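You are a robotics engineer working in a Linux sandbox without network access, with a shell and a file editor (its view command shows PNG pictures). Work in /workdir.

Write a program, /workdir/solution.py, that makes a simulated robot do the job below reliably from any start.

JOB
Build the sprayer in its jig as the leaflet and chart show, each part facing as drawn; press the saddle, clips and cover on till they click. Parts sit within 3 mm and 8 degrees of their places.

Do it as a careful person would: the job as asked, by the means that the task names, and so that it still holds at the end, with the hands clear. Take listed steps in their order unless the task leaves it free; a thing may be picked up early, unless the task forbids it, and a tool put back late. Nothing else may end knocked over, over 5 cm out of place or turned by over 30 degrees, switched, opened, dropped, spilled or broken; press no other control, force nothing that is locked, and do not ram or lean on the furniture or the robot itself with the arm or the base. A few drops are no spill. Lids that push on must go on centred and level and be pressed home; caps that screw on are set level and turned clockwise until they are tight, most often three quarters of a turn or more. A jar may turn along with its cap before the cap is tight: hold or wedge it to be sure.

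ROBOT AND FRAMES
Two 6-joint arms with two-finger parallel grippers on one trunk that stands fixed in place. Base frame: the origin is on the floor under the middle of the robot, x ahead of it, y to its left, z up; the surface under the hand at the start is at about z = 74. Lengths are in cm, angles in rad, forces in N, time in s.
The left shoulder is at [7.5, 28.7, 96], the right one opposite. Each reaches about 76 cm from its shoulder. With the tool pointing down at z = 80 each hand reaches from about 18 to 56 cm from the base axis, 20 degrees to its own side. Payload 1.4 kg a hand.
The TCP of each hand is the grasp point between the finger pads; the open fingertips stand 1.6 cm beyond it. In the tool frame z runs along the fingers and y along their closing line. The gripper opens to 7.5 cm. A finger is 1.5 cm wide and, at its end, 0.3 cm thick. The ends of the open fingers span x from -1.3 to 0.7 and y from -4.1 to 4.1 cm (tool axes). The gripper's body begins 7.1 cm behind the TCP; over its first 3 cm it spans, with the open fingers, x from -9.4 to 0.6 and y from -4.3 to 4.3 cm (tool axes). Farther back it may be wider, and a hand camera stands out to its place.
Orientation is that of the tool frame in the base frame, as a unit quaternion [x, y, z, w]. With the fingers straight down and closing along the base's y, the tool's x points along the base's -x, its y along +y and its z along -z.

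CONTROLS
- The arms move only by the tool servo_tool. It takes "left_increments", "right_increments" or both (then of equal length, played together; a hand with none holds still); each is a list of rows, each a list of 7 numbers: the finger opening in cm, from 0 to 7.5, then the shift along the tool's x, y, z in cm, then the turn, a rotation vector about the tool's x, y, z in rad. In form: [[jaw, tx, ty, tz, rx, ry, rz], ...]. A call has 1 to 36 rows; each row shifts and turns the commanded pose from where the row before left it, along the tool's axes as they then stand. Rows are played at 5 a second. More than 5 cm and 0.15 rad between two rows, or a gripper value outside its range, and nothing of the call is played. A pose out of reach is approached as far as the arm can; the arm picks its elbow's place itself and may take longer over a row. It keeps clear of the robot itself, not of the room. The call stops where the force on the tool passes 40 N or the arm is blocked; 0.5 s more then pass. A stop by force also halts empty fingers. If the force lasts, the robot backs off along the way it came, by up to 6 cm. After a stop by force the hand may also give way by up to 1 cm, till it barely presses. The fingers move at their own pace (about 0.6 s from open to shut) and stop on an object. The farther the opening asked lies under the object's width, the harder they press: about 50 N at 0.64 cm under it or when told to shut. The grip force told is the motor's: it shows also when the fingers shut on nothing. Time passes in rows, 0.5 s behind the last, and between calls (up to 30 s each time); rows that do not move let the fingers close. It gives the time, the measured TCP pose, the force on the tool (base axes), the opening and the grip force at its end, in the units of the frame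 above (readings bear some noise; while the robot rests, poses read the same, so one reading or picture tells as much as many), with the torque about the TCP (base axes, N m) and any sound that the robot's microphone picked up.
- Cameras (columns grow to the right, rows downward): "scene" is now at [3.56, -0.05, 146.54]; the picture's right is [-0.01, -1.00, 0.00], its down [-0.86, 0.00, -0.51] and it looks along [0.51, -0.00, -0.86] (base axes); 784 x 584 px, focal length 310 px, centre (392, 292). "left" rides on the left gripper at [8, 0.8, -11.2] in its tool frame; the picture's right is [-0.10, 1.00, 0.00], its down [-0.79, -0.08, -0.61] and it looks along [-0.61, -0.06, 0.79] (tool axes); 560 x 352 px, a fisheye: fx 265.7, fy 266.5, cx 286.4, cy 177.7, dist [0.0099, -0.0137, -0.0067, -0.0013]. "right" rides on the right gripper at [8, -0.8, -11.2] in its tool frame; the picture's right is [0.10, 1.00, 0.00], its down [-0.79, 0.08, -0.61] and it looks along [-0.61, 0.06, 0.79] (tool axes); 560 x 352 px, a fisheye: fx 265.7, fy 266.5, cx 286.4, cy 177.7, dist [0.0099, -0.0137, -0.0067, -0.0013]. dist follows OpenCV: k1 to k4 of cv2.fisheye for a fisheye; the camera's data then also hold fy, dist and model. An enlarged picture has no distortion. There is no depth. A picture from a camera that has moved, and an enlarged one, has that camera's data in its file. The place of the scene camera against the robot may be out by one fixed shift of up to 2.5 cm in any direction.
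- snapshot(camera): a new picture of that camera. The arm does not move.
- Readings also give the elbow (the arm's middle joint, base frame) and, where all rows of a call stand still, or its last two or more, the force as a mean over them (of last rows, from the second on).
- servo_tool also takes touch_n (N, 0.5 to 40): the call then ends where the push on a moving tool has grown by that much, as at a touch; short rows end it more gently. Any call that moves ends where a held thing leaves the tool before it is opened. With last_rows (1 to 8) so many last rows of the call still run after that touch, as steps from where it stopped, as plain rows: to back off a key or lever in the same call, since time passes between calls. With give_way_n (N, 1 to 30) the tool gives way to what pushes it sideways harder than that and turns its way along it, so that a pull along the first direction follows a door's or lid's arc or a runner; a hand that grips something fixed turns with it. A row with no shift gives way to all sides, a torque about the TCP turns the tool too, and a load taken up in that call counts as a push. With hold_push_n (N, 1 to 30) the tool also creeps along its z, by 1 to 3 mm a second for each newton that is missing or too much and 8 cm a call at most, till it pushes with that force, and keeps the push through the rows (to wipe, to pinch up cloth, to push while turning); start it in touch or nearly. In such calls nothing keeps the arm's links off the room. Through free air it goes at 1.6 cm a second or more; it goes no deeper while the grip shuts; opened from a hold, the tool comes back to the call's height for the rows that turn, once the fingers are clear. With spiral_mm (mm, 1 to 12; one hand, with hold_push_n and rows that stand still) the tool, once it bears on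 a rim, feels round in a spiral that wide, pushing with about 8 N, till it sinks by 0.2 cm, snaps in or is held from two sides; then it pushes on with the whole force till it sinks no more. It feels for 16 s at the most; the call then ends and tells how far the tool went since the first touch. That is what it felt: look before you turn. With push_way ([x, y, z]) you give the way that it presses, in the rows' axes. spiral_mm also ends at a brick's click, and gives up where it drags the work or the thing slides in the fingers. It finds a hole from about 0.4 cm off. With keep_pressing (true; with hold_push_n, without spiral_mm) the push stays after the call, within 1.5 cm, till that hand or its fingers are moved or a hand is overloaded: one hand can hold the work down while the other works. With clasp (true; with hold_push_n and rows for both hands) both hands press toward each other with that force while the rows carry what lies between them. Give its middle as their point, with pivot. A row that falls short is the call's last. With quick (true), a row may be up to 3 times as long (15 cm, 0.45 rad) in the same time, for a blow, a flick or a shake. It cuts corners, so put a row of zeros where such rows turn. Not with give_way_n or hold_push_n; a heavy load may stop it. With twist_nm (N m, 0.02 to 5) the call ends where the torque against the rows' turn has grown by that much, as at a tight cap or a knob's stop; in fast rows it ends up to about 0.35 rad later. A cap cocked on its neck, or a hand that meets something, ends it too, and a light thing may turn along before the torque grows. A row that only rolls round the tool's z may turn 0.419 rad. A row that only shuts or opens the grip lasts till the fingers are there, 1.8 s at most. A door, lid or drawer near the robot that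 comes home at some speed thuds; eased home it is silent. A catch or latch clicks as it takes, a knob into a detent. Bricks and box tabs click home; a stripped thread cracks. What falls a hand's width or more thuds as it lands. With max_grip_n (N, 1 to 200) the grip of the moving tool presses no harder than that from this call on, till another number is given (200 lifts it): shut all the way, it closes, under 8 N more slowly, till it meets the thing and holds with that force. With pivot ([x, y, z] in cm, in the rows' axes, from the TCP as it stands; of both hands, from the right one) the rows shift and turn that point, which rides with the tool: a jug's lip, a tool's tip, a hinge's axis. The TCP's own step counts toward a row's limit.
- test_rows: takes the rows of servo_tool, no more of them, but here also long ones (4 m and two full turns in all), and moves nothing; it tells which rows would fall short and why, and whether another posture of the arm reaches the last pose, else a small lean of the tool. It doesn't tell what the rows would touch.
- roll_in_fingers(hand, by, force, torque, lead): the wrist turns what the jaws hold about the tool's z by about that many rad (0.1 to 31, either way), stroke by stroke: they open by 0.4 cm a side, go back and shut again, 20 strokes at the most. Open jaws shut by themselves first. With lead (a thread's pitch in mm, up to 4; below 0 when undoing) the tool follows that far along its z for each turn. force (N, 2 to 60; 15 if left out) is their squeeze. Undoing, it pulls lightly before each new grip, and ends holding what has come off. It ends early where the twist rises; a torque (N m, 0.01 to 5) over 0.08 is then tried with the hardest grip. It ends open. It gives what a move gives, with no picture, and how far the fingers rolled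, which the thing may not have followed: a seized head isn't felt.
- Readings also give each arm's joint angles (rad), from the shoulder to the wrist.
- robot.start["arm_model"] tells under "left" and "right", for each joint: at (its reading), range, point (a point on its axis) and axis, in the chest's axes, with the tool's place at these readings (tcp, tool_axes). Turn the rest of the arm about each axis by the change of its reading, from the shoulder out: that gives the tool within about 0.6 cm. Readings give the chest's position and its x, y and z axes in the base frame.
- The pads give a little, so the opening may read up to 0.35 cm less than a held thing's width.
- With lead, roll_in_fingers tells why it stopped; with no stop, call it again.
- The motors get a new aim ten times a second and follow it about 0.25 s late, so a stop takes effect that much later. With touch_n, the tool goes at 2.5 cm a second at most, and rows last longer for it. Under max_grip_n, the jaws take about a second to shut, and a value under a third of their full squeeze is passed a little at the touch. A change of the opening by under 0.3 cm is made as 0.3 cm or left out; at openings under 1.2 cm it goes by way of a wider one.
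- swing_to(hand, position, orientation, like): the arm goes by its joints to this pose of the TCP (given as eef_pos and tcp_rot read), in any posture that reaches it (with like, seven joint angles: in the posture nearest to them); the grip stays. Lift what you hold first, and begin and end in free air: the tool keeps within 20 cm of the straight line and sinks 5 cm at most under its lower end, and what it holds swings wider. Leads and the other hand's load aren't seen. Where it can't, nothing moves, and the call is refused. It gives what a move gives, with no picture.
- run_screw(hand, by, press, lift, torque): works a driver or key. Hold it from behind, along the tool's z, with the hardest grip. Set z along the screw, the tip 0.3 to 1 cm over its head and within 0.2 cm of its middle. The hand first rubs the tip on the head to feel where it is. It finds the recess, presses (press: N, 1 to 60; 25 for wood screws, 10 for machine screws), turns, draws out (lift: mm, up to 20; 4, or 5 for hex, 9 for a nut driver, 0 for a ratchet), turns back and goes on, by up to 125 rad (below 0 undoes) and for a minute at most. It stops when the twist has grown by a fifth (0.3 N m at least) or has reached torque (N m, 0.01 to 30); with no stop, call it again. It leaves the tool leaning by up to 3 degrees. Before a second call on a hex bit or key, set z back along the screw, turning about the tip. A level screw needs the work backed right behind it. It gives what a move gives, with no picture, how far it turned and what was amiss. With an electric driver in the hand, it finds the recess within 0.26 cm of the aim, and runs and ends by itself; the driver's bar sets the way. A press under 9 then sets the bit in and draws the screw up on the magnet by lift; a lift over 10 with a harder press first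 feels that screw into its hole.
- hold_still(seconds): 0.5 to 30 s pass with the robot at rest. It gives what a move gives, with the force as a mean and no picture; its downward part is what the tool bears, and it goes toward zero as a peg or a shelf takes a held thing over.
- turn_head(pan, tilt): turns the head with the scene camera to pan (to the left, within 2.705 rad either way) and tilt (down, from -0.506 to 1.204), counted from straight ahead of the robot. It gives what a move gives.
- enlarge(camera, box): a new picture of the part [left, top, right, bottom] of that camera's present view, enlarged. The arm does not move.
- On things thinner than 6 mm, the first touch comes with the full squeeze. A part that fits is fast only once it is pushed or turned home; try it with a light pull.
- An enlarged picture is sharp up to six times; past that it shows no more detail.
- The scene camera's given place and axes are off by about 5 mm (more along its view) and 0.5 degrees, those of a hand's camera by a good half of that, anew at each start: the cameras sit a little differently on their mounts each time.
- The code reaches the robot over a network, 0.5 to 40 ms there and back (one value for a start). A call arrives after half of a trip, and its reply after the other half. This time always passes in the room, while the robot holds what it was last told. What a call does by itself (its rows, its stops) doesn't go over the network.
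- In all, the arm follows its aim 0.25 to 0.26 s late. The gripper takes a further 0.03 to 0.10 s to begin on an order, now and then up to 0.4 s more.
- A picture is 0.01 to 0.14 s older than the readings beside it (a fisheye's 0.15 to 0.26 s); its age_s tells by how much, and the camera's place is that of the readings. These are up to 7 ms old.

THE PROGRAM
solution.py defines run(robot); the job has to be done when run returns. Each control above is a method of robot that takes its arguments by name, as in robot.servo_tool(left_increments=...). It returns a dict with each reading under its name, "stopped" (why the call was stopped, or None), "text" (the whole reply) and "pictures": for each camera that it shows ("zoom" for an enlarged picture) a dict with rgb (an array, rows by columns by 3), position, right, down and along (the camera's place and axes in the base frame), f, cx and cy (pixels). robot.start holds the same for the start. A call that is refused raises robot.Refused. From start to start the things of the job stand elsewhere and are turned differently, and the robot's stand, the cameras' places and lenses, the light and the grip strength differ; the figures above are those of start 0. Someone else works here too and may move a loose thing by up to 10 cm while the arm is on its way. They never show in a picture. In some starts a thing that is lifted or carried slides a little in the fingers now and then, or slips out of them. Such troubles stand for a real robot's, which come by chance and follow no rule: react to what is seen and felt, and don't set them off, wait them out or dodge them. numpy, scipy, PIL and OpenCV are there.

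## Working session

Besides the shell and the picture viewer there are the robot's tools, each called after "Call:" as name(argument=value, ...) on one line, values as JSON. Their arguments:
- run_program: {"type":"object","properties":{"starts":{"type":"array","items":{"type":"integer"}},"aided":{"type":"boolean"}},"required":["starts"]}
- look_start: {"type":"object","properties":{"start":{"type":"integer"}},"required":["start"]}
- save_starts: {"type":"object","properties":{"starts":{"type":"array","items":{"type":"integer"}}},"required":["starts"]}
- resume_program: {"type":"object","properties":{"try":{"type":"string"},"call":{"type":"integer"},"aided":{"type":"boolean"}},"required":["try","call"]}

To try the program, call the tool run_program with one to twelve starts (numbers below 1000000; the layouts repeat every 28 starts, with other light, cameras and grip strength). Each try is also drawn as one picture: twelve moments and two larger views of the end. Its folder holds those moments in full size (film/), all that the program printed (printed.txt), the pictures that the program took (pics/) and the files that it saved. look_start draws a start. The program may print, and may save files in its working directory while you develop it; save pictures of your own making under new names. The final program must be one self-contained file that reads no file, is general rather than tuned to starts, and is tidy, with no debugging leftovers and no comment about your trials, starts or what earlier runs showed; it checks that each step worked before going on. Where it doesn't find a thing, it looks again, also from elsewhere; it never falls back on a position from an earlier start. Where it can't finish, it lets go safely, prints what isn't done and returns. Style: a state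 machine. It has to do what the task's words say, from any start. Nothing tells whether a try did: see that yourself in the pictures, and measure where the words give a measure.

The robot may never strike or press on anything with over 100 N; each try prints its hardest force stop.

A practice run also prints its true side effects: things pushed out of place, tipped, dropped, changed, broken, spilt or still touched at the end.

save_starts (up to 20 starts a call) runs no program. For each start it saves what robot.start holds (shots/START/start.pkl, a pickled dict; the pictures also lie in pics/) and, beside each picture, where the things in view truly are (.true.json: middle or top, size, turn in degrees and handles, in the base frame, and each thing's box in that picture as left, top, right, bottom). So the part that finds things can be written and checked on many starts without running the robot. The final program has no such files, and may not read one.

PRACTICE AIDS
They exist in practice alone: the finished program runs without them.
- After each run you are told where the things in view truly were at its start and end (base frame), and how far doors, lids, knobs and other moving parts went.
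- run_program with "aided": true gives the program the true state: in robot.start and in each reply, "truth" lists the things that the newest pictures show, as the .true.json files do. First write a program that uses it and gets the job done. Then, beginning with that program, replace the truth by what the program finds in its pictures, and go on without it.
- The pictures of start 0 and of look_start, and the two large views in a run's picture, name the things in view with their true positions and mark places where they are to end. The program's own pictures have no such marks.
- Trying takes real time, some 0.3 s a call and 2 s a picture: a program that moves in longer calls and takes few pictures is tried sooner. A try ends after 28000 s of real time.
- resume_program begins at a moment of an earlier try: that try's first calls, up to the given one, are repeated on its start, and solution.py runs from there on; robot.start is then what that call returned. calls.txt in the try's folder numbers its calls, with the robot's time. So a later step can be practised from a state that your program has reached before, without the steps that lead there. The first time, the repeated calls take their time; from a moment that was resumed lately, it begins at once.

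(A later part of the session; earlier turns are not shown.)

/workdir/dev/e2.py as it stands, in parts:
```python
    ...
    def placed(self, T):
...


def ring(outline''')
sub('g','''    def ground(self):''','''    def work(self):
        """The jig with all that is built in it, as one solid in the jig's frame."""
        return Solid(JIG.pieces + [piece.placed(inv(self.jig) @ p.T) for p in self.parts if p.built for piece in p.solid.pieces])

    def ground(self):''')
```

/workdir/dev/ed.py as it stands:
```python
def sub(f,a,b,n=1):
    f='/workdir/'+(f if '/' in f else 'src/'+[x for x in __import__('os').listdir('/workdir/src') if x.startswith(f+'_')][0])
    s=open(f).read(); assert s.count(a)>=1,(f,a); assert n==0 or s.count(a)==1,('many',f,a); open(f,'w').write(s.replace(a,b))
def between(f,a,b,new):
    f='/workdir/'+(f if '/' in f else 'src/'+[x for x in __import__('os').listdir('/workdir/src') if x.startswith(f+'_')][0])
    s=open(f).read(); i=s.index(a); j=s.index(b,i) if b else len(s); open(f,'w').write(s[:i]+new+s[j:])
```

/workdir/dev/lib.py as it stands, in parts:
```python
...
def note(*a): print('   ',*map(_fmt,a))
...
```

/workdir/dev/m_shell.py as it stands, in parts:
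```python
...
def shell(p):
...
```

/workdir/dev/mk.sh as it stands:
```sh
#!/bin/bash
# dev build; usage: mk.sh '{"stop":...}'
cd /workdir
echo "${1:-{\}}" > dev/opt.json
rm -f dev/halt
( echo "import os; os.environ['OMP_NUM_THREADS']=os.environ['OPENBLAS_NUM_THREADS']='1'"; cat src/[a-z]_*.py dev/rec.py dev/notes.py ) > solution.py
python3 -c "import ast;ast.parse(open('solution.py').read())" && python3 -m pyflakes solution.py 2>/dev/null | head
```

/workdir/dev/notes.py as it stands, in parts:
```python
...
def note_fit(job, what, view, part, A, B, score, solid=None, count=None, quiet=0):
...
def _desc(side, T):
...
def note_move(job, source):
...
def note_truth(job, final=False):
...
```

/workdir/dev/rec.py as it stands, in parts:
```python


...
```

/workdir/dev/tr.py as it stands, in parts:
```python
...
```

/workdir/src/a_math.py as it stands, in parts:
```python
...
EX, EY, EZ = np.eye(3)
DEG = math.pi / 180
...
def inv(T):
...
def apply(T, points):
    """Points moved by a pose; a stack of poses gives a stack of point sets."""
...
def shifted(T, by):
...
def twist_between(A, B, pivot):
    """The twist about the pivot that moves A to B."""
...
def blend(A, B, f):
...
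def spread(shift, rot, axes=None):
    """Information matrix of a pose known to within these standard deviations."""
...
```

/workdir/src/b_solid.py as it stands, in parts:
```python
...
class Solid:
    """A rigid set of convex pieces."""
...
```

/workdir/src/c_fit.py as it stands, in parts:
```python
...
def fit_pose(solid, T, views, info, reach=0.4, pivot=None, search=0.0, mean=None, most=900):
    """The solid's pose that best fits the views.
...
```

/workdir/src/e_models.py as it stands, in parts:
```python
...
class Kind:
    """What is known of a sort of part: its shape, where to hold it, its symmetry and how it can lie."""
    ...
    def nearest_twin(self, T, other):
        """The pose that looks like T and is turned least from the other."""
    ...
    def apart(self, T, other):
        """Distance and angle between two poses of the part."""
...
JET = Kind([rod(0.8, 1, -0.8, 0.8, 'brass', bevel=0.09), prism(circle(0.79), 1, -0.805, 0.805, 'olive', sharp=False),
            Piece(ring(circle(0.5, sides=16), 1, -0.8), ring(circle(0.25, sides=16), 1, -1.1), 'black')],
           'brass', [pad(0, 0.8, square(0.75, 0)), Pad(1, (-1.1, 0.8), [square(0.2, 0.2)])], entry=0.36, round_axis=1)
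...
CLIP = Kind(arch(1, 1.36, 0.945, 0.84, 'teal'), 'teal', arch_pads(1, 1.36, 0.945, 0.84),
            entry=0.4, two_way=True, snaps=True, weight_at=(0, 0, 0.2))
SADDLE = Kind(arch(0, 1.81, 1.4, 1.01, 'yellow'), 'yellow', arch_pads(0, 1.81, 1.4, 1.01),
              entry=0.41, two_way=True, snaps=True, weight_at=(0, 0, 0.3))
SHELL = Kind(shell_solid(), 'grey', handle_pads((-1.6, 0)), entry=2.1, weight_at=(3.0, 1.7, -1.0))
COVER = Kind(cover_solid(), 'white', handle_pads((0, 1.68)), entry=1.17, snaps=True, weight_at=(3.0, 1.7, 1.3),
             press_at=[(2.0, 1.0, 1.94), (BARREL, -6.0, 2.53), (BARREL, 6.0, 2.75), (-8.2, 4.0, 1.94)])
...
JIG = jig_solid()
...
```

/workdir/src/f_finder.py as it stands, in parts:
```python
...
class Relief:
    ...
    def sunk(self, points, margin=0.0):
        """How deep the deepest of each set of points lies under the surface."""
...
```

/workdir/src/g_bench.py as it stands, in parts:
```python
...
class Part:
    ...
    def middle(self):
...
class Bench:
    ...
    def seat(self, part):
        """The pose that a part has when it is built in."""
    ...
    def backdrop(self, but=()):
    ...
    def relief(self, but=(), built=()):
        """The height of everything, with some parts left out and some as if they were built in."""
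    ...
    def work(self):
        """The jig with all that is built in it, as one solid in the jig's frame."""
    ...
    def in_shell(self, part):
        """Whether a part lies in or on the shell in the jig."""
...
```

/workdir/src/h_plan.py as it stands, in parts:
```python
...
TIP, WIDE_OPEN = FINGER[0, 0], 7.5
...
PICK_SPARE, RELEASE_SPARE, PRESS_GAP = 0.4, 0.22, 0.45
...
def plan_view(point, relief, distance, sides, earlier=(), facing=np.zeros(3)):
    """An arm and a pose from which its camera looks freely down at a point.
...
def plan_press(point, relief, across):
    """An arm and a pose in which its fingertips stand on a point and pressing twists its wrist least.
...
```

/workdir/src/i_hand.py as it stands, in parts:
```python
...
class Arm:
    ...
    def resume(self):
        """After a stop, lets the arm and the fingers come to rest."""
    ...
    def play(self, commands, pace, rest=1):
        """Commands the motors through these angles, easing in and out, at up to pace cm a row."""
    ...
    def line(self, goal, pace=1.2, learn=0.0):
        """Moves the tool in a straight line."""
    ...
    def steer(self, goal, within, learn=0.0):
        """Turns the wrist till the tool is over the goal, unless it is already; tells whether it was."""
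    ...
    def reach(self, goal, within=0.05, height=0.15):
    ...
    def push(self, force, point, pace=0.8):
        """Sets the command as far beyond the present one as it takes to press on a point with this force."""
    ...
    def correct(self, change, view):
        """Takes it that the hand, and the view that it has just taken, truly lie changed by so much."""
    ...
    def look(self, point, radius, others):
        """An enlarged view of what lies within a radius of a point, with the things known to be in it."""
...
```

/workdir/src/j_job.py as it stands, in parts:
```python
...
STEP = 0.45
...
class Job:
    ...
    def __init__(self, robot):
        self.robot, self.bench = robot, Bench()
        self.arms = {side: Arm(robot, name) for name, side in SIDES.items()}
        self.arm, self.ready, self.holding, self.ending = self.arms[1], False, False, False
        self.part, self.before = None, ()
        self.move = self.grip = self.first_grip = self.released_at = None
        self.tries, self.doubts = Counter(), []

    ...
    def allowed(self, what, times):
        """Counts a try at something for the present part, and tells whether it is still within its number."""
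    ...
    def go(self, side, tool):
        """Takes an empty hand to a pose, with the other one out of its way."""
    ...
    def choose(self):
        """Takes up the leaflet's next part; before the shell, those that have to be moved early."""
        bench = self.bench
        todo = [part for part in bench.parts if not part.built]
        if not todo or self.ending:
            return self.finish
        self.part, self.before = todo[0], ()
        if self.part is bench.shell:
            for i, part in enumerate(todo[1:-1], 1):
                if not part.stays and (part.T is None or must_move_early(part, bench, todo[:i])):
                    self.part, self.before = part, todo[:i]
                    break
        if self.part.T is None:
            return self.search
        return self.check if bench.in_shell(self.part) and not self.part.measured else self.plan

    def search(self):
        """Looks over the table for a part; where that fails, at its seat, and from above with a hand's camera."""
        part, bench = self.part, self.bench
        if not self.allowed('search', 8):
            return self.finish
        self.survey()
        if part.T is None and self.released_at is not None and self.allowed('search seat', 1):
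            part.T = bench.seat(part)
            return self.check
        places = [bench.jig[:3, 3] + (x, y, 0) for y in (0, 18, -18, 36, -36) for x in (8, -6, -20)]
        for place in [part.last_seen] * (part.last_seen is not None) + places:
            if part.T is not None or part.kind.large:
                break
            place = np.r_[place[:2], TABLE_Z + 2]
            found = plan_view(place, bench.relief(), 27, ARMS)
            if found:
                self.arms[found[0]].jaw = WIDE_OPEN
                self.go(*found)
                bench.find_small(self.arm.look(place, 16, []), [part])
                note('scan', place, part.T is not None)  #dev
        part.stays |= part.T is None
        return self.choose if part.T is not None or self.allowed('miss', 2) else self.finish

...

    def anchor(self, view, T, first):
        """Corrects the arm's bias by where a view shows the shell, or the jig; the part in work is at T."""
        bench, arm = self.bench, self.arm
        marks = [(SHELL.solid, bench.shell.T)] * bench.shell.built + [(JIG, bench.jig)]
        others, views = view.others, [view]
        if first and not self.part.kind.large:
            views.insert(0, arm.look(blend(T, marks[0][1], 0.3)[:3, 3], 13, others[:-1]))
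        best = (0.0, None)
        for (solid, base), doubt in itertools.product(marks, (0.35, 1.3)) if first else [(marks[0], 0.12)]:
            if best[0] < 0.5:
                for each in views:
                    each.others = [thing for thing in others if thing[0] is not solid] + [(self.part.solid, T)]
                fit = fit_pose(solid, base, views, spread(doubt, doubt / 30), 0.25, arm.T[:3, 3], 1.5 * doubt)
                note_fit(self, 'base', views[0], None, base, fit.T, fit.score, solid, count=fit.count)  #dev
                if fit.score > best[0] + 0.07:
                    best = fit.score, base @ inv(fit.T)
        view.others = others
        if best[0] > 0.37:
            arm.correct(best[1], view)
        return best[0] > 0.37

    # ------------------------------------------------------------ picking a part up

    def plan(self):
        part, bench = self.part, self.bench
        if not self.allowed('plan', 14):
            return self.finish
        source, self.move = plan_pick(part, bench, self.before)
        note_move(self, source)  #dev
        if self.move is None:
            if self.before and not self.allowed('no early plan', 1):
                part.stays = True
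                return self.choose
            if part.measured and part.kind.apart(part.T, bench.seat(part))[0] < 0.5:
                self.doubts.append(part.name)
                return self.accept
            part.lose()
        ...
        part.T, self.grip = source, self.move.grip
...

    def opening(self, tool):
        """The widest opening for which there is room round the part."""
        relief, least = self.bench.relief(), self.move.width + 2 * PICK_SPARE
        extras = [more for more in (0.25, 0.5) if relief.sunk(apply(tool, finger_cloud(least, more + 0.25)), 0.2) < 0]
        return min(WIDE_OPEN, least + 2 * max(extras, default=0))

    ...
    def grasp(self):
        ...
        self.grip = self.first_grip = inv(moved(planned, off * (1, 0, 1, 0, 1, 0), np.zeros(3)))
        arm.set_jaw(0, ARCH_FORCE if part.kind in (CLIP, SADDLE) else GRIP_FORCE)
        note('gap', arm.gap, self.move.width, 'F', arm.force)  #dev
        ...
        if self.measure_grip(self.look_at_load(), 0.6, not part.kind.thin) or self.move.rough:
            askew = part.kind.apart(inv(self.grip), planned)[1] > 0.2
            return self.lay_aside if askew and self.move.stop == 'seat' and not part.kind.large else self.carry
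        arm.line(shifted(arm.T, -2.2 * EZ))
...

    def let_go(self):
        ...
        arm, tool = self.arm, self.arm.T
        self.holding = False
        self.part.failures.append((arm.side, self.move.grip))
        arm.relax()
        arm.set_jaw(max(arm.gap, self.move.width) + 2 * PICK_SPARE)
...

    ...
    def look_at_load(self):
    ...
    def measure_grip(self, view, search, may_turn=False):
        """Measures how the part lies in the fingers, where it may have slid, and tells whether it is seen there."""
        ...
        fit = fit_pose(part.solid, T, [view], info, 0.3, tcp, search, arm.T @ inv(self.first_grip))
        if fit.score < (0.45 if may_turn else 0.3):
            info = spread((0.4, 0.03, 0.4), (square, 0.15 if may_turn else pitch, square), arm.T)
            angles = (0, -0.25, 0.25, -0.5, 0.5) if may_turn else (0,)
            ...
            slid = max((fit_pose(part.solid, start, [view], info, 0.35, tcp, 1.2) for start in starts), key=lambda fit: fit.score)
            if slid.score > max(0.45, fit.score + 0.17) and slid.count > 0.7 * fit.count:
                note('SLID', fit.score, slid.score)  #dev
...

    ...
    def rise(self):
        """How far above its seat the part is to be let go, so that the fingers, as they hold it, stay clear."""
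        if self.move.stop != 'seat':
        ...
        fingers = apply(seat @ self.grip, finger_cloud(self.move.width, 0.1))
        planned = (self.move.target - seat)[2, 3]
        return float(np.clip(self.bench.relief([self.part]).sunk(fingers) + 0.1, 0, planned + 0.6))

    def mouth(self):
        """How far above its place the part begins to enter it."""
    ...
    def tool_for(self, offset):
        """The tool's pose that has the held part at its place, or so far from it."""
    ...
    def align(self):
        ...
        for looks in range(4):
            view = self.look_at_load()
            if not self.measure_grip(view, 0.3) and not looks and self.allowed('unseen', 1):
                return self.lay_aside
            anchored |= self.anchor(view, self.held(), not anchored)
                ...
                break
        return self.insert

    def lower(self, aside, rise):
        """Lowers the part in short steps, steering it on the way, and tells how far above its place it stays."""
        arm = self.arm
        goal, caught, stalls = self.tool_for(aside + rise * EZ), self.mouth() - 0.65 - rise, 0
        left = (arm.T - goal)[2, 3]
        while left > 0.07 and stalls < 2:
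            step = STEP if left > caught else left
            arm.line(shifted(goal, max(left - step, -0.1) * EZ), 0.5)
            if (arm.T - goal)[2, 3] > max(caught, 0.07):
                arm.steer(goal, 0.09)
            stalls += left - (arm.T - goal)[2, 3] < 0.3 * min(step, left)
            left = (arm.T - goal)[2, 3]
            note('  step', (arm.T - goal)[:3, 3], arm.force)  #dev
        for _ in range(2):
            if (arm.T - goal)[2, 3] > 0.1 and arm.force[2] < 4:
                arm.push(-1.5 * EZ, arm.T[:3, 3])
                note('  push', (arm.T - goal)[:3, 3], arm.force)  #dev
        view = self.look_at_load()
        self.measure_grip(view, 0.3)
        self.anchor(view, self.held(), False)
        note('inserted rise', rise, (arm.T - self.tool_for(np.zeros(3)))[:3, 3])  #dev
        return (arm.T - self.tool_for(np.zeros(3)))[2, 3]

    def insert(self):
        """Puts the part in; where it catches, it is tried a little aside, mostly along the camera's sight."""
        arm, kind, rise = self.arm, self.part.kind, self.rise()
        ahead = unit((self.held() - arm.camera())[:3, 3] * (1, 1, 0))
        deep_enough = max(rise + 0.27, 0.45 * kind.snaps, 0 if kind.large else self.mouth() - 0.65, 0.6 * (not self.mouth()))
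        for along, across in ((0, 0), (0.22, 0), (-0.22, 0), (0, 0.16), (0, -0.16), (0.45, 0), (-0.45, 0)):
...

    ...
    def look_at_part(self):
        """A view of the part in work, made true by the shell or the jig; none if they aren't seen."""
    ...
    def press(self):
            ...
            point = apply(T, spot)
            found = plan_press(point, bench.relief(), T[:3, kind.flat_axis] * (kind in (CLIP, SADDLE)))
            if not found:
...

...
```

```bash
cd /workdir/dev; cp -r ../src /tmp/src_029; cat > e3.py <<'E'
from ed import *
between('j','    def anchor(self','    # ------------------------------------------------------------ picking','''    def anchor(self, view, T, first):
        """Corrects the arm's bias by where a view shows the shell, else all the work; the part in hand is at T."""
        bench, arm, part = self.bench, self.arm, self.part
        others, views = view.others, [view]
        marks = [(bench.work(), bench.jig, [others[0], others[-1]])] * 2
        if bench.shell.built and not part.kind.large:
            marks.insert(0, (SHELL.solid, bench.shell.T, [thing for thing in others if thing[0] is not SHELL.solid]))
            if first:
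                views.insert(0, arm.look(blend(T, bench.shell.T, 0.3)[:3, 3], 13, others[:-1]))
        best = (0.0, None)
        for (solid, base, around), doubt in zip(marks, (0.35, 0.35, 1.3)[-len(marks):] if first else (0.12, 0.35)):
            if best[0] < 0.5:
                for each in views:
                    each.others = around + [(part.solid, T)]
                fit = fit_pose(solid, base, views, spread(doubt, doubt / 30), 0.25, arm.T[:3, 3], 1.5 * doubt)
                note_fit(self, 'base', views[0], None, base, fit.T, fit.score, solid, count=fit.count)  #dev
                if fit.score > best[0] + 0.07:
                    best = fit.score, base @ inv(fit.T)
        view.others = others
        found = best[0] > (0.3 if part.kind is COVER else 0.37)
        if found:
            arm.correct(best[1], view)
        return found

    def inspect(self):
        """Measures how the shell has shifted in the jig, as the cover will hide most of it."""
        bench, self.inspected = self.bench, True
        found = plan_view(bench.shell.middle(), bench.relief(), 27, (self.arm.side, -self.arm.side))
        if found:
            self.arms[found[0]].jaw = WIDE_OPEN
            self.go(*found)
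            bench.follow_shell(self.arm.look(bench.shell.middle(), 15, []))
        return self.choose

''')
sub('j',"        self.arm, self.ready, self.holding, self.ending = self.arms[1], False, False, False\n","        self.arm = self.arms[1]\n        self.ready = self.inspected = self.holding = self.ending = False\n")
sub('j',"        return self.check if bench.in_shell(self.part) and not self.part.measured else self.plan\n","""        if bench.in_shell(self.part):
            return self.plan if self.part.measured else self.check
        return self.inspect if self.part.kind is COVER and not self.inspected else self.plan
""")
sub('g','''    def work(self):
        """The jig with all that is built in it, as one solid in the jig's frame."""
        return Solid(JIG.pieces + [piece.placed(inv(self.jig) @ p.T) for p in self.parts if p.built for piece in p.solid.pieces])
''','''    def work(self):
        """The jig with all that is built in it, as one solid in the jig's frame."""
        return Solid(JIG.pieces + [piece.placed(inv(self.jig) @ part.T)
                                   for part in self.parts if part.built for piece in part.solid.pieces])

    def follow_shell(self, view):
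        """Shifts the shell, and all that is in it, to where a hand's camera sees it in the jig."""
        hand, pivot, fits = view.others[-1], self.shell.T[:3, 3], []
        for solid, T, info, search in ((SHELL.solid, self.shell.T, spread(0.4, 0.012), 0.8),
                                       (JIG, self.jig, spread((0.2, 0.2, 0.02), (0.001, 0.001, 0.01)), 0.3)):
            view.others = [thing for thing in self.backdrop() if thing[0] is not solid] + [hand]
            fits.append(fit_pose(solid, T, [view], info, 0.25, pivot, search))
            change = T @ inv(fits[-1].T)
            view.T = change @ view.T
        note('SHELL', fits[0].score, fits[1].score, twist_between(self.shell.T, change @ self.shell.T, pivot) / (1, 1, 1, DEG, DEG, DEG))  #dev
        for part in self.parts:
            if part.built and min(fit.score for fit in fits) > 0.45:
                part.T = change @ part.T
''')
between('j','    def lower(self','        view = self.look_at_load()\n        self.measure_grip(view, 0.3)\n        self.anchor','''    def lower(self, aside, rise):
        """Lowers the part in short steps, and tells how far above its place it stays.

        It is steered on the way till its place guides it; from there on it goes straight down.
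        """
        arm, closing = self.arm, self.part.kind is COVER
        goal, guided = self.tool_for(aside + rise * EZ), self.mouth() - (0.3 if closing else 0.65) - rise
        left, stalls = (arm.T - goal)[2, 3], 0
        while left > 0.07 and stalls < 2:
            step = STEP if left > guided else left
            over = goal if left > guided else shifted(arm.T, -left * EZ)
            arm.line(shifted(over, max(left - step, -0.1) * EZ), 0.2 if closing else 0.5)
            if (arm.T - goal)[2, 3] > max(guided, 0.07):
                arm.steer(goal, 0.09)
            stalls += left - (arm.T - goal)[2, 3] < 0.3 * min(step, left)
            left = (arm.T - goal)[2, 3]
            note('  step', (arm.T - goal)[:3, 3], arm.force)  #dev
        for _ in range(2):
            if (arm.T - goal)[2, 3] > 0.25 and arm.force[2] < 4:
                arm.push(-1.5 * EZ, arm.T[:3, 3])
                note('  push', (arm.T - goal)[:3, 3], arm.force)  #dev
''')
sub('j',"""        planned = (self.move.target - seat)[2, 3]
        return float(np.clip(self.bench.relief([self.part]).sunk(fingers) + 0.1, 0, planned + 0.6))""","""        least, planned = 0.25 * self.part.kind.snaps + 0.15 * (self.part.kind is COVER), (self.move.target - seat)[2, 3]
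        return float(np.clip(self.bench.relief([self.part]).sunk(fingers) + 0.1, least, planned + 0.6))""")
sub('j','''"""How far above its seat the part is to be let go, so that the fingers, as they hold it, stay clear."""''','''"""How far above its seat the part is to be let go, so that neither it nor the fingers bear on anything."""''')
sub('j',"        arm, kind, rise = self.arm, self.part.kind, self.rise()\n","        arm, kind, rise, self.inspected = self.arm, self.part.kind, self.rise(), False\n")
sub('j',"max(rise + 0.27, 0.45 * kind.snaps, 0 if","max(rise + (0.2 if kind in ARCHES else 0.27), 0 if")
sub('j',"part.kind in (CLIP, SADDLE)","part.kind in ARCHES");sub('j',"(kind in (CLIP, SADDLE))","(kind in ARCHES)")
sub('e',"SHELL = Kind(","ARCHES = CLIP, SADDLE\nSHELL = Kind(")
sub('j',"""        if fit.score < (0.45 if may_turn else 0.3):
""","""        arch = part.kind in ARCHES
        may_turn |= arch
        if fit.score < (0.8 if arch else 0.45 if may_turn else 0.3):
""")
sub('j',"max(0.45, fit.score + 0.17)","max(0.45, fit.score + (0.12 if arch else 0.17))")
sub('j',"""                break
        return self.insert
""","""                break
        return self.lay_aside if not anchored and self.move.stop == 'seat' and self.allowed('adrift', 1) else self.insert
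""")
sub('j',"""        note_move(self, source)  #dev
        if self.move is None:
""","""        if part.measured and self.released_at is not None and (move is None or move.rough) and self.allowed('back', 2):
            grip = inv(part.T) @ shifted(self.released_at, -0.1 * EZ)
            source, move = part.T, self.seating._replace(grip=grip)
        self.move = move
        note_move(self, source)  #dev
        if self.move is None:
""")
sub('j',"source, self.move = plan_pick","source, move = plan_pick")
E
python3 e3.py; grep -n "released_at" ../src/j_job.py
```

```text
29:        self.move = self.grip = self.first_grip = self.released_at = None
136:        if part.T is None and self.released_at is not None and self.allowed('search seat', 1):
221:        if part.measured and self.released_at is not None and (move is None or move.rough) and self.allowed('back', 2):
222:            grip = inv(part.T) @ shifted(self.released_at, -0.1 * EZ)
468:        self.holding, self.released_at = False, tool if self.move.stop == 'seat' else None
541:            if part.kind is JET and self.released_at is not None and turned and self.allowed('pinch', 2):
549:        part, tool, arm = self.part, self.released_at, self.arms[self.move.side]
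591:        self.released_at = None
```

```bash
cd /workdir/dev; cat > e4.py <<'E'
from ed import *
sub('j',"self.move = self.grip = self.first_grip = self.released_at = None","self.move = self.grip = self.first_grip = self.seating = None")
sub('j',"if part.T is None and self.released_at is not None and self.allowed","if part.T is None and self.seating and self.allowed")
sub('j',"""        if part.measured and self.released_at is not None and (move is None or move.rough) and self.allowed('back', 2):
            grip = inv(part.T) @ shifted(self.released_at, -0.1 * EZ)
            source, move = part.T, self.seating._replace(grip=grip)
""","""        if part.measured and self.seating and (move is None or move.rough) and self.allowed('take back', 2):
            tool = shifted(self.seating.target @ self.seating.grip, -0.1 * EZ)
            source, move = part.T, self.seating._replace(grip=inv(part.T) @ tool, stop='aside')
""")
sub('j',"        part, bench = self.part, self.bench\n        if not self.allowed('plan', 14):",'''        """Chooses the part's next move; one that sits badly and has no better grip is taken back as it was put in."""
        part, bench = self.part, self.bench
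        if not self.allowed('plan', 14):''')
sub('j',"        relief, least = self.bench.relief(), self.move.width + 2 * PICK_SPARE\n","        relief, least = self.bench.relief(), self.move.width + 2 * (0.3 if self.move.stop == 'aside' else PICK_SPARE)\n")
sub('j',"""            askew = part.kind.apart(inv(self.grip), planned)[1] > 0.2
            return self.lay_aside if askew and self.move.stop == 'seat' and not part.kind.large else self.carry""","""            askew = part.kind.apart(inv(self.grip), planned)[1] > 0.2 and not part.kind.large
            return self.lay_aside if self.move.stop == 'aside' or askew and self.move.stop == 'seat' else self.carry""")
sub('j',"        self.holding, self.released_at = False, tool if self.move.stop == 'seat' else None\n","        self.holding = False\n        self.seating = self.move._replace(grip=self.grip, target=part.T) if self.move.stop == 'seat' else None\n")
sub('j',"part.kind is JET and self.released_at is not None and turned","part.kind is JET and self.seating and turned")
sub('j',"        part, tool, arm = self.part, self.released_at, self.arms[self.move.side]\n","        self.move, self.grip = self.seating, self.seating.grip\n        part, tool, arm = self.part, self.move.target @ self.grip, self.arms[self.move.side]\n")
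sub('j',"        self.released_at = None\n","        self.seating = None\n")
E
python3 e4.py; grep -n "JOINT_LO\b.*=\|JOINT_HI.*=" ../src/d_arm.py | head -3; cat > x_p1.py <<'E'
part,bench=job.part,job.bench
def setup(found,point):
    side,tool=found;arm=job.arms[side];arm.jaw=PRESS_GAP
    job.go(side,shifted(tool,2*EZ));note('press',arm.name,_desc(side,tool));job.look_at_part()
    arm.reach(shifted(tool,0.5*EZ),0.06,0.2);arm.line(shifted(tool,-0.1*EZ),0.5)
    note('touch',(arm.T-tool)[:3,3],arm.force);return arm,tool
T=part.kind.nearest_twin(part.T,bench.seat(part));point=apply(T,part.kind.press_at[0])
found=plan_press(point,bench.relief(),T[:3,part.kind.flat_axis])
note('flat',part.kind.flat_axis,'point',point)
for F in (4,8,12,16,20):
    arm,tool=setup(found,point);touching=arm.command;arm.clicks=0;q0=arm.motors
    try:
        arm.push(-F*EZ,point,4.5)
    except Stopped as e: note('STOP');arm.resume()
    note('F',F,(arm.T-tool)[:3,3],arm.force,arm.clicks,'cmd-q',arm.command-arm.motors,'dq',arm.motors-q0);note_truth(job)
    arm.play([touching],1.5);arm.line(shifted(tool,2*EZ))
    if arm.clicks: break
raise SystemExit
E
./mk.sh '{"resume":["029_start15",931],"x":"x_p1.py"}'
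```

```text
5:JOINT_LO = np.array([-2.583, -1.535, 0.035, -1.535, 0.035, -2.059])
6:JOINT_HI = np.array([3.019, 2.059, 3.054, 1.535, 3.106, 2.059])
```

Call:
resume_program(try="029_start15", call=931, aided=true)

```text
start 15: the program ran to its end; ended at 1361 s after 42 calls; force stops 0; side effects: none; picture: runs/030_start15/film.png
truly, at the start (base frame, cm): lower shell middle [69.7, 24.9, 75.8], turned -93.0 degrees; pump motor middle [41.0, 39.4, 75.3], turned -107.0 degrees; water pump middle [43.8, -3.4, 75.3], turned 163.0 degrees; inline filter middle [42.6, 25.4, 75.4], turned 166.0 degrees; inlet valve middle [65.3, 2.3, 76.0], turned -89.0 degrees; lamp board middle [46.3, 31.5, 76.4], turned -88.0 degrees; brass jet middle [42.7, 1.2, 74.8], turned 23.0 degrees; battery cell middle [49.0, -19.2, 74.9], turned 82.0 degrees; control board middle [48.3, -28.8, 76.1], turned -90.0 degrees; charging board middle [50.9, -35.0, 76.1], turned -90.0 degrees; trigger switch middle [42.3, -18.3, 75.1], turned -163.0 degrees; motor saddle middle [57.2, -8.5, 75.6], turned -13.0 degrees; cell clip middle [57.4, -55.4, 74.6], turned -147.0 degrees; cell clip middle [39.5, -39.7, 74.6], turned -81.0 degrees; vented cover middle [68.9, -31.5, 75.3], turned -173.0 degrees; kitting board middle [49.0, 29.1, 75.0], turned -88.0 degrees
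truly, at the end (base frame, cm): lower shell middle [60.9, -3.1, 77.3], turned -90.0 degrees; pump motor middle [67.0, 3.3, 78.0], turned -91.0 degrees; water pump middle [66.9, -1.3, 78.1], turned -90.0 degrees; inline filter middle [67.0, -5.4, 78.0], turned 90.0 degrees; inlet valve middle [66.1, -9.1, 78.2], turned -90.0 degrees; lamp board middle [66.9, -11.0, 78.0], turned -90.0 degrees; brass jet middle [66.9, -12.8, 77.9], turned -91.0 degrees; battery cell middle [57.7, 4.5, 78.2], turned -90.0 degrees; control board middle [57.9, -2.1, 78.0], turned -90.0 degrees; charging board middle [52.8, 1.7, 78.0], turned -91.0 degrees; trigger switch middle [63.1, 0.9, 78.3], turned -90.0 degrees; motor saddle middle [67.0, 3.6, 78.6], turned -90.0 degrees; cell clip middle [56.2, 4.5, 78.5], turned 90.0 degrees; cell clip middle [59.2, 4.5, 78.5], turned 91.0 degrees; vented cover middle [68.9, -31.5, 75.3], turned -173.0 degrees; leaflet middle [93.8, 19.7, 87.3], turned -92.0 degrees
halted
calls 973 sim 1361.0 real 1015
```

```bash
cd /workdir/dev; grep -v " base " ../runs/030_start15/log.txt | cut -c1-220 | head -40; python3 tr.py 030_start15 931 975 saddle | cut -c1-130 | awk '/rows([5-9]|1[0-9])/' | tail -22
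```

```text
    flat 1 point [66.06 4.03 79.79]
    press left [65.48 3.92 81.42] t35 az-23 r34 sl3.0
    touch [0.09 0.03 0.16] [1.00 -0.70 1.70]
    F 4 [0.00 0.14 -0.17] [1.40 -0.60 4.40] 0 cmd-q [0.002 0.046 0.004 0.073 0.014 -0.014] dq [0.001 -0.005 0.024 -0.021 0.009 -0.000]
    TRUTH motor saddle [0.10 0.16 0.14] yaw 0 tilt 6
    press left [65.48 3.92 81.42] t35 az-23 r34 sl3.0
    touch [-0.02 -0.06 0.13] [-2.50 0.50 -0.50]
    F 8 [-0.16 0.10 -0.41] [1.10 -0.50 9.00] 0 cmd-q [-0.00 0.07 0.04 0.12 0.03 -0.02] dq [-0.002 0.008 0.000 0.003 0.003 -0.003]
    TRUTH motor saddle [0.10 0.16 0.14] yaw -1 tilt 7
    press left [65.48 3.92 81.42] t35 az-23 r34 sl3.0
    touch [0.33 -0.13 0.69] [0.00 0.50 0.40]
    F 12 [-0.26 0.35 -0.78] [1.90 -0.50 11.50] 0 cmd-q [-0.00 0.09 0.06 0.15 0.03 -0.03] dq [0.002 0.013 0.010 0.018 0.016 0.001]
    TRUTH motor saddle [0.10 0.16 0.14] yaw -1 tilt 7
    press left [65.48 3.92 81.42] t35 az-23 r34 sl3.0
    touch [0.00 -0.17 0.11] [0.10 -0.40 0.70]
    REPLY 1357.00 stopped in row 8 (left hand): the arm was blocked (hand on something outside); the commanded pose is now the measured one ['heard'] ['heard: snap', 'stopped in row 8 (left hand): the arm was blocked (ha
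    STOP
    F 16 [0.02 -0.41 -0.11] [-6.30 2.40 0.80] 1 cmd-q [0.000 0.000 0.000 0.000 0.000 0.000] dq [-0.000 -0.005 0.033 -0.046 -0.013 0.012]
    TRUTH motor saddle [0.10 0.06 0.04] yaw -1 tilt 0Traceback (most recent call last):
  File "/workdir/dev/tr.py", line 4, in <module>
    off=int(open('/workdir/runs/%s/log.txt'%run).read().split()[0]);a,b=int(sys.argv[2]),int(sys.argv[3])
ValueError: invalid literal for int() with base 10: 'flat'
```

```bash
cd /workdir; ls; ls dev; wc -l src/*; cat src/i_hand.py
```

```text
dev
pics
runs
shots
solution.py
src
start0
a1.py
a2.py
an.py
attic
d_jet.py
e1.py
e2.py
e3.py
e4.py
e5.py
e6.py
ed.py
err.py
h1.py
j1.py
j2.py
j3.py
j4.py
jetlib.py
jt.py
kin.py
kin0.py
lead.py
lg.sh
lib.py
m_arch.py
m_arch2.py
m_block.py
m_cal0.py
m_col.py
m_col2.py
m_cover.py
m_fing.py
m_held.py
m_jet.py
m_jig.py
m_jump.py
m_parts.py
m_sag.py
m_shell.py
m_slide.py
m_slip.py
m_trail.py
mk.sh
mkx.sh
notes.py
opt.json
ov.py
ov2.py
p1.py
rec.py
sum.py
t.py
t2.py
t_cal.py
t_face.py
t_find.py
t_fing.py
t_ho.py
t_hue.py
t_kit.py
t_m.py
t_plan.py
t_seq.py
t_x.py
t_x2.py
tr.py
util.py
x1.py
x2.py
x_a.py
x_p1.py
x_press.py
xlib.py
   125 src/a_math.py
   126 src/b_solid.py
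   293 src/c_fit.py
    68 src/d_arm.py
   367 src/e_models.py
   279 src/f_finder.py
   167 src/g_bench.py
   448 src/h_plan.py
   290 src/i_hand.py
   627 src/j_job.py
  2790 total


# ---------------------------------------------------------------- moving an arm and looking with its camera

# For each joint: its backlash, how far its friction lets it trail its command, and its stiffness in N cm.
PLAY = np.array([0.002, 0, 0, 0, 0.002, 0])
TRAIL = np.array([0.002, 0.0065, 0.005, 0.004, 0.004, 0.003])
STIFFNESS = np.array([8000, 8000, 8000, 1000, 1000, 1000])
LEANS = np.array([moved(pose(), np.r_[0, 0, 0, angle * DEG * unit(axis)], 0.8 * EZ)
                  for angle in range(8) for axis in itertools.product((0, -1, 1), repeat=3) if any(axis)])


class Stopped(Exception):
    """A move did not run to its end."""


class Arm:
    """One arm. Its poses are corrected by the calibration, and near the work by a bias that the camera measures."""

    def __init__(self, robot, name):
        self.robot, self.name, self.side = robot, name, SIDES[name]
        self.offsets, self.mount, self.bias = np.zeros(6), camera_mount(self.side), pose()
        lens = robot.start['pictures'][name]
        self.lens = lens['f'], np.array([lens['cx'], lens['cy']]), np.array(lens['rgb'].shape[1::-1])
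        self.links = None
        self.read(robot.start)
        self.command = self.motors
        self.jaw, self.parked, self.clicks = WIDE_OPEN, False, 0

    def read(self, reply):
        """Takes the joint angles, refined by the finer reading of the tool's place."""
        angles = np.delete(reply[self.name + '_joint angles'], 2)
        place = np.array(reply[self.name + '_eef_pos'])
        J = jacobian(self.side, angles, place)[:3]
        miss = place - forward(self.side, angles)[:3, 3]
        self.motors = angles + J.T @ np.linalg.solve(J @ J.T + 200 * np.eye(3), miss)
        self.links = self.motors if self.links is None else np.clip(self.links, self.motors - PLAY, self.motors + PLAY)
        self.gap, self.force = reply[self.name + '_finger_gap'], np.array(reply[self.name + '_contact_force'])

    @property
    def joints(self):
        return self.links + sag(self.side, self.links) + self.offsets

    @property
    def T(self):
        return self.bias @ forward(self.side, self.joints)

    def send(self, rows, **options):
        for first in range(0, len(rows), 36):
            reply = self.robot.servo_tool(**{self.name + '_increments': rows[first:first + 36]}, **options)
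            self.read(reply)
            self.clicks += len(re.findall('snap|click', str(reply.get('heard'))))
            note_reply(reply)  #dev
            if reply['stopped'] or 'out of reach' in reply['text']:
                self.command = self.motors
                raise Stopped(reply['stopped'])

    def resume(self):
        """After a stop, lets the arm and the fingers come to rest."""
        self.send([[self.jaw] + [0.0] * 6] * 4)
        self.command = self.motors

    def play(self, commands, pace, rest=1):
        """Commands the motors through these angles, easing in and out, at up to pace cm a row."""
        commands = np.vstack([self.command, np.clip(commands, JOINT_LO + 0.03, JOINT_HI - 0.03)])
        tools = forward(self.side, commands)
        cost = [max(norm(step[:3, 3]) / pace, norm(rotvec(step)) / min(0.12, 0.06 * pace), 1e-6)
                for step in inv(tools[:-1]) @ tools[1:]]
        marks, count = np.r_[0, np.cumsum(cost)], math.ceil(sum(cost))
        speeds = np.r_[0.3, 0.7, np.ones(count - 2), 0.7, 0.3] if count > 1 else np.ones(1)
        times = np.r_[0, np.cumsum(speeds)] * marks[-1] / speeds.sum()
        tools = forward(self.side, np.stack([np.interp(times, marks, angles) for angles in commands.T], 1))
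        rows = [[self.jaw, *step[:3, 3].tolist(), *rotvec(step).tolist()] for step in inv(tools[:-1]) @ tools[1:]]
        self.command, self.parked = commands[-1], False
        self.send(rows + [[self.jaw] + [0.0] * 6] * rest)

    def follow(self, waypoints, pace, learn=0.0):
        """Moves the joints through these angles; each first takes up its backlash and its friction.

        In free air, a share of what they miss is learnt as an error in where their command is believed to be.
        """
        lead = self.motors - self.links + np.clip(self.command - self.motors, -TRAIL, TRAIL)
        commands, last = [], self.links
        for links in waypoints - self.offsets - sag(self.side, waypoints - self.offsets):
            lead = np.where(np.abs(links - last) > 2e-4, np.sign(links - last) * (TRAIL + 0.8 * PLAY), lead)
            commands += [last + lead] * (not commands) + [links + lead]
            last = links
        self.play(commands, pace)
        self.command = self.command - learn * np.clip(last - self.links, -0.008, 0.008)

    def attainable(self, goal):
        """The goal, leaned about the fingertips as little as it takes for the arm to reach it."""
        tools = goal @ LEANS
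        return tools[reachable(self.side, inv(self.bias) @ tools).argmax()]

    def relax(self):
        """Takes back whatever push the command still has."""
        self.play([self.motors + np.clip(self.command - self.motors, -TRAIL, TRAIL)], 1.0, 0)

    def line(self, goal, pace=1.2, learn=0.0):
        """Moves the tool in a straight line."""
        start, goal = self.T, self.attainable(goal)
        tools = np.array([blend(start, goal, f) for f in np.linspace(0, 1, 2 + int(norm((goal - start)[:3, 3])))[1:]])
        self.follow(inverse(self.side, inv(self.bias) @ tools)[0], pace, learn)

    def wrist_turn(self, shift, yaw=0.0):
        """The turn of the last three joints that shifts the tool over the table and turns it about the vertical."""
        J = jacobian(self.side, self.joints, self.T[:3, 3])[[0, 1, 5], 3:] * [[1], [1], [8]]
        return np.r_[0, 0, 0, np.linalg.solve(J.T @ J + 2 * np.eye(3), J.T @ [shift[0], shift[1], 8 * yaw])]

    def steer(self, goal, within, learn=0.0):
        """Turns the wrist till the tool is over the goal, unless it is already; tells whether it was."""
        error = twist_between(self.T, goal, self.T[:3, 3])
        there = norm(error[:2]) < within and abs(error[5]) < within / 6
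        if not there:
            self.follow((self.joints + self.wrist_turn(error, error[5]))[None], 1.0, learn)
        return there

    def settle(self, goal, within=0.05, height=0.15):
        """Corrects the tool's place till it is at the goal; the last bit is left to the wrist."""
        goal = self.attainable(goal)
        for _ in range(5):
            error = twist_between(self.T, goal, goal[:3, 3])
            if abs(error[2]) > height or norm(error[:2]) > 0.35 or norm(error[3:5]) > 0.025:
                self.line(goal, learn=0.4)
            elif self.steer(goal, within, 0.6):
                return

    def reach(self, goal, within=0.05, height=0.15):
        self.line(goal)
        self.settle(goal, within, height)

    def travel(self, goal, relief, load=np.zeros((0, 3)), clearance=2.0):
        """Swings to a pose by the joints, lifting the hand and its load over what stands in the way."""
        self.bias = pose()
        goal = self.attainable(goal)
        fingers = [finger_cloud(gap, 0, FINGER_CORNERS) for gap in (self.gap, self.jaw)]
        cloud = np.vstack([BODY_POINTS[self.side], *fingers, load])
        share = np.linspace(0, 1, 61)[:, None]
        direct = forward(self.side, self.joints + share * (inverse(self.side, goal)[0] - self.joints))
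        inward = unit((shoulder(self.side) - direct[:, :3, 3]) * (1, 1, 0)) * np.sin(np.pi * share)
        routes = []
        for pull in (0, 5, 10, 15):
            tools = shifted(direct, pull * inward)
            lift = np.maximum(0, relief.sunk(apply(tools, cloud), 1.2) + clearance)
            routes.append((lift.max() + 0.2 * pull, tools, lift))
        _, tools, lift = min(routes, key=lambda route: route[0])
        height = np.pad(tools[:, 2, 3] + lift, 1, 'edge')
        height = np.max([height[:-2], height[1:-1], height[2:]], 0)
        tools[:, 2, 3] = np.minimum(np.maximum.accumulate(height), np.maximum.accumulate(height[::-1])[::-1])
        self.follow(inverse(self.side, np.concatenate([tools, [goal]]))[0], 3.0 if len(load) else 4.2, 0.3)
        if norm((self.T - goal)[:3, 3]) > 1.0:
            note('TRAVEL MISS', (self.T - goal)[:3, 3])  #dev
            self.resume()

    def park(self, relief):
        """Moves the hand out of the other's way and out of the scene camera's view."""
        if not self.parked:
            self.travel(pose(DOWN, (24, 58 * self.side, 100)), relief, clearance=4.0)
            self.parked = True

    def set_jaw(self, opening, force=None):
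        self.jaw = float(np.clip(opening, 0, WIDE_OPEN))
        self.send([[self.jaw] + [0.0] * 6] * 3, **({'max_grip_n': force} if force else {}))

    def push(self, force, point, pace=0.8):
        """Sets the command as far beyond the present one as it takes to press on a point with this force."""
        torques = jacobian(self.side, self.joints, point)[:3].T @ force
        self.play(self.command + np.linspace(0, 1, 5)[1:, None] * torques / STIFFNESS, pace, 2)

    def press(self, point, force):
        """Presses down on a point, lightly at first and then with this force; tells whether something clicked.

        The soft joints leave the tool so far behind its command that the robot may call the arm blocked.
        """
        touching, self.clicks = self.command, 0
        try:
            self.push(-4.0 * EZ, point)
            note('push', (self.T[:3, 3] - point), self.force, self.clicks)  #dev
            if force > 4 and not self.clicks:
                self.push((4.0 - force) * EZ, point, 3.0)
                note('push', (self.T[:3, 3] - point), self.force, self.clicks)  #dev
        except Stopped:
            self.resume()
        self.play([touching], 1.5)
        return self.clicks > 0

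    def correct(self, change, view):
        """Takes it that the hand, and the view that it has just taken, truly lie changed by so much."""
        self.bias, view.T = change @ self.bias, change @ view.T
        view.others[-1] = self.hand()

    def hand(self):
        return hand_solid(max(self.gap, 0)), self.T

    def camera(self):
        return self.T @ self.mount

    def look(self, point, radius, others):
        """An enlarged view of what lies within a radius of a point, with the things known to be in it."""
        to = apply(inv(self.camera()), point)
        f, centre, size = self.lens
        half = np.array([f * min(0.62, math.atan(radius / norm(to))), 10])
        centre = np.clip(centre + f * angle_between(to, EZ) * unit(to[:2]), half, size - half)
        box = np.rint(np.r_[centre - half, centre + half]).astype(int).tolist()
        view = View.of(self.robot.enlarge(camera=self.name, box=box)['pictures']['zoom'])
        view.T, view.others = self.camera(), others + [self.hand()]
        return view


# ---------------------------------------------------------------- calibration

Glimpse = namedtuple('Glimpse', 'arm links whiten camera')


class Calibration:
    """Finds the joints' offsets, the cameras' mounts and the jig's place from views of the jig and the fingers."""
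    POSTURES = [(15, 0, 0, 12), (5, 0, 55, 11), (20, 0, -60, 10), (35, 0, 10, 8), (0, 18, -35, 8), (25, -15, 85, 8),
                (30, 15, -90, 8), (-10, -15, 15, 8), (25, 0, 35, 9), (25, 0, -30, 9), (40, 0, 60, 9), (40, 0, -60, 9)]
    JIG_SCALE = 0.993
    DOUBT = np.r_[np.tile(np.repeat([0.035, 0.25, 0.006], [6, 3, 3]), 2), 2.0, 2.0, 0.015]

    def __init__(self, arms, bench):
        self.arms, self.bench, self.first_guess = arms, bench, bench.jig
        self.jig_views, self.finger_views = [], []
        self.unknowns = np.zeros(len(self.DOUBT))

    def viewpoints(self, arm):
        """Poses over the jig, turned many ways, from which the hand's camera looks at it."""
        for tilt, roll, yaw, height in self.POSTURES:
            middle = self.bench.jig[:3, 3]
            heading = math.atan2(*(middle - shoulder(arm.side))[1::-1])
            rot = rz(heading) @ ry(-tilt * DEG) @ rx(arm.side * roll * DEG) @ rz(arm.side * yaw * DEG) @ DOWN
            camera = pose(rot, height * EZ) @ camera_mount(arm.side)
            aim = camera[:3, 3] - camera[:3, 2] * camera[2, 3] / camera[2, 2]
            T = pose(rot, middle - 0.7 * aim + height * EZ)
            q, slack = inverse(arm.side, T)
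            if slack > 1.5 and np.minimum(q - JOINT_LO, JOINT_HI - q).min() > 0.12:
                yield T

    def observe(self, arm):
        """Measures the jig and the fingers from where the arm stands; tells whether the jig was found."""
        jig = self.bench.jig
        view = arm.look(jig[:3, 3], 15, [(TABLE, pose()), (JIG, jig)])
        hand, view.others = view.others[2], [view.others[0], view.others[2]]
        small, tcp = view.cut(np.zeros(2), view.size, 0.5), arm.T[:3, 3]
        fit = fit_pose(JIG, jig, [small], spread(2.5, 0.08), reach=1.5, pivot=tcp, search=3.5, most=400)
        for reach, picture in ((0.6, small), (0.2, view)):
            fit = fit_pose(JIG, fit.T, [picture], spread(2.5, 0.08), reach=reach, pivot=tcp)
        if fit.score < 0.45:
            return False
        links, camera = arm.joints - arm.offsets, inv(fit.T) @ view.T
        camera[:3, 3] *= self.JIG_SCALE
        self.jig_views.append(Glimpse(arm, links, self.whitener(fit, 0.05, 0.002), camera))
        view.others = [(TABLE, pose()), (JIG, fit.T)]
        fit = fit_pose(*hand, [view], spread(0.4, 0.02), reach=0.25, pivot=tcp, search=0.6)
        if fit.score > 0.5 and fit.count > 20:
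            self.finger_views.append(Glimpse(arm, links, self.whitener(fit, 0.1, 0.03), inv(fit.T) @ view.T))
        self.solve()
        return True

    @staticmethod
    def whitener(fit, shift, rot):
        return np.linalg.inv(np.linalg.cholesky(np.linalg.inv(fit.info) + np.linalg.inv(spread(shift, rot))))

    def adopt(self, unknowns):
        for arm, own in zip(self.arms.values(), unknowns[:24].reshape(2, 12)):
            arm.offsets, arm.mount = own[:6], camera_mount(arm.side) @ pose(turn(own[9:]), own[6:9])
        self.bench.jig = moved(self.first_guess, np.r_[unknowns[24:26], 0, 0, 0, unknowns[26]], self.first_guess[:3, 3])

    def misfits(self, unknowns):
        self.adopt(unknowns)
        rows = []
        for views in (self.jig_views, self.finger_views):
            for arm, links, whiten, camera in views:
                tool = forward(arm.side, links + arm.offsets)
                seen = (self.bench.jig if views is self.jig_views else tool) @ camera
                rows.append(whiten @ twist_between(tool @ arm.mount, seen, tool[:3, 3]))
        return np.array(rows)

    def solve(self):
        weights = 1.0
        for _ in range(3):
            misfits = self.misfits(self.unknowns)
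            slopes = np.stack([((self.misfits(self.unknowns + 0.01 * step) - misfits) * weights).ravel() / 0.01
                               for step in np.diag(self.DOUBT)], 1)
            change = np.linalg.solve(slopes.T @ slopes + np.eye(len(self.DOUBT)),
                                     -slopes.T @ (misfits * weights).ravel() - self.unknowns / self.DOUBT)
            self.unknowns = self.unknowns + change * self.DOUBT
            weights = 1 / np.sqrt(1 + (self.misfits(self.unknowns) ** 2).sum(1, keepdims=True) / 25)
```

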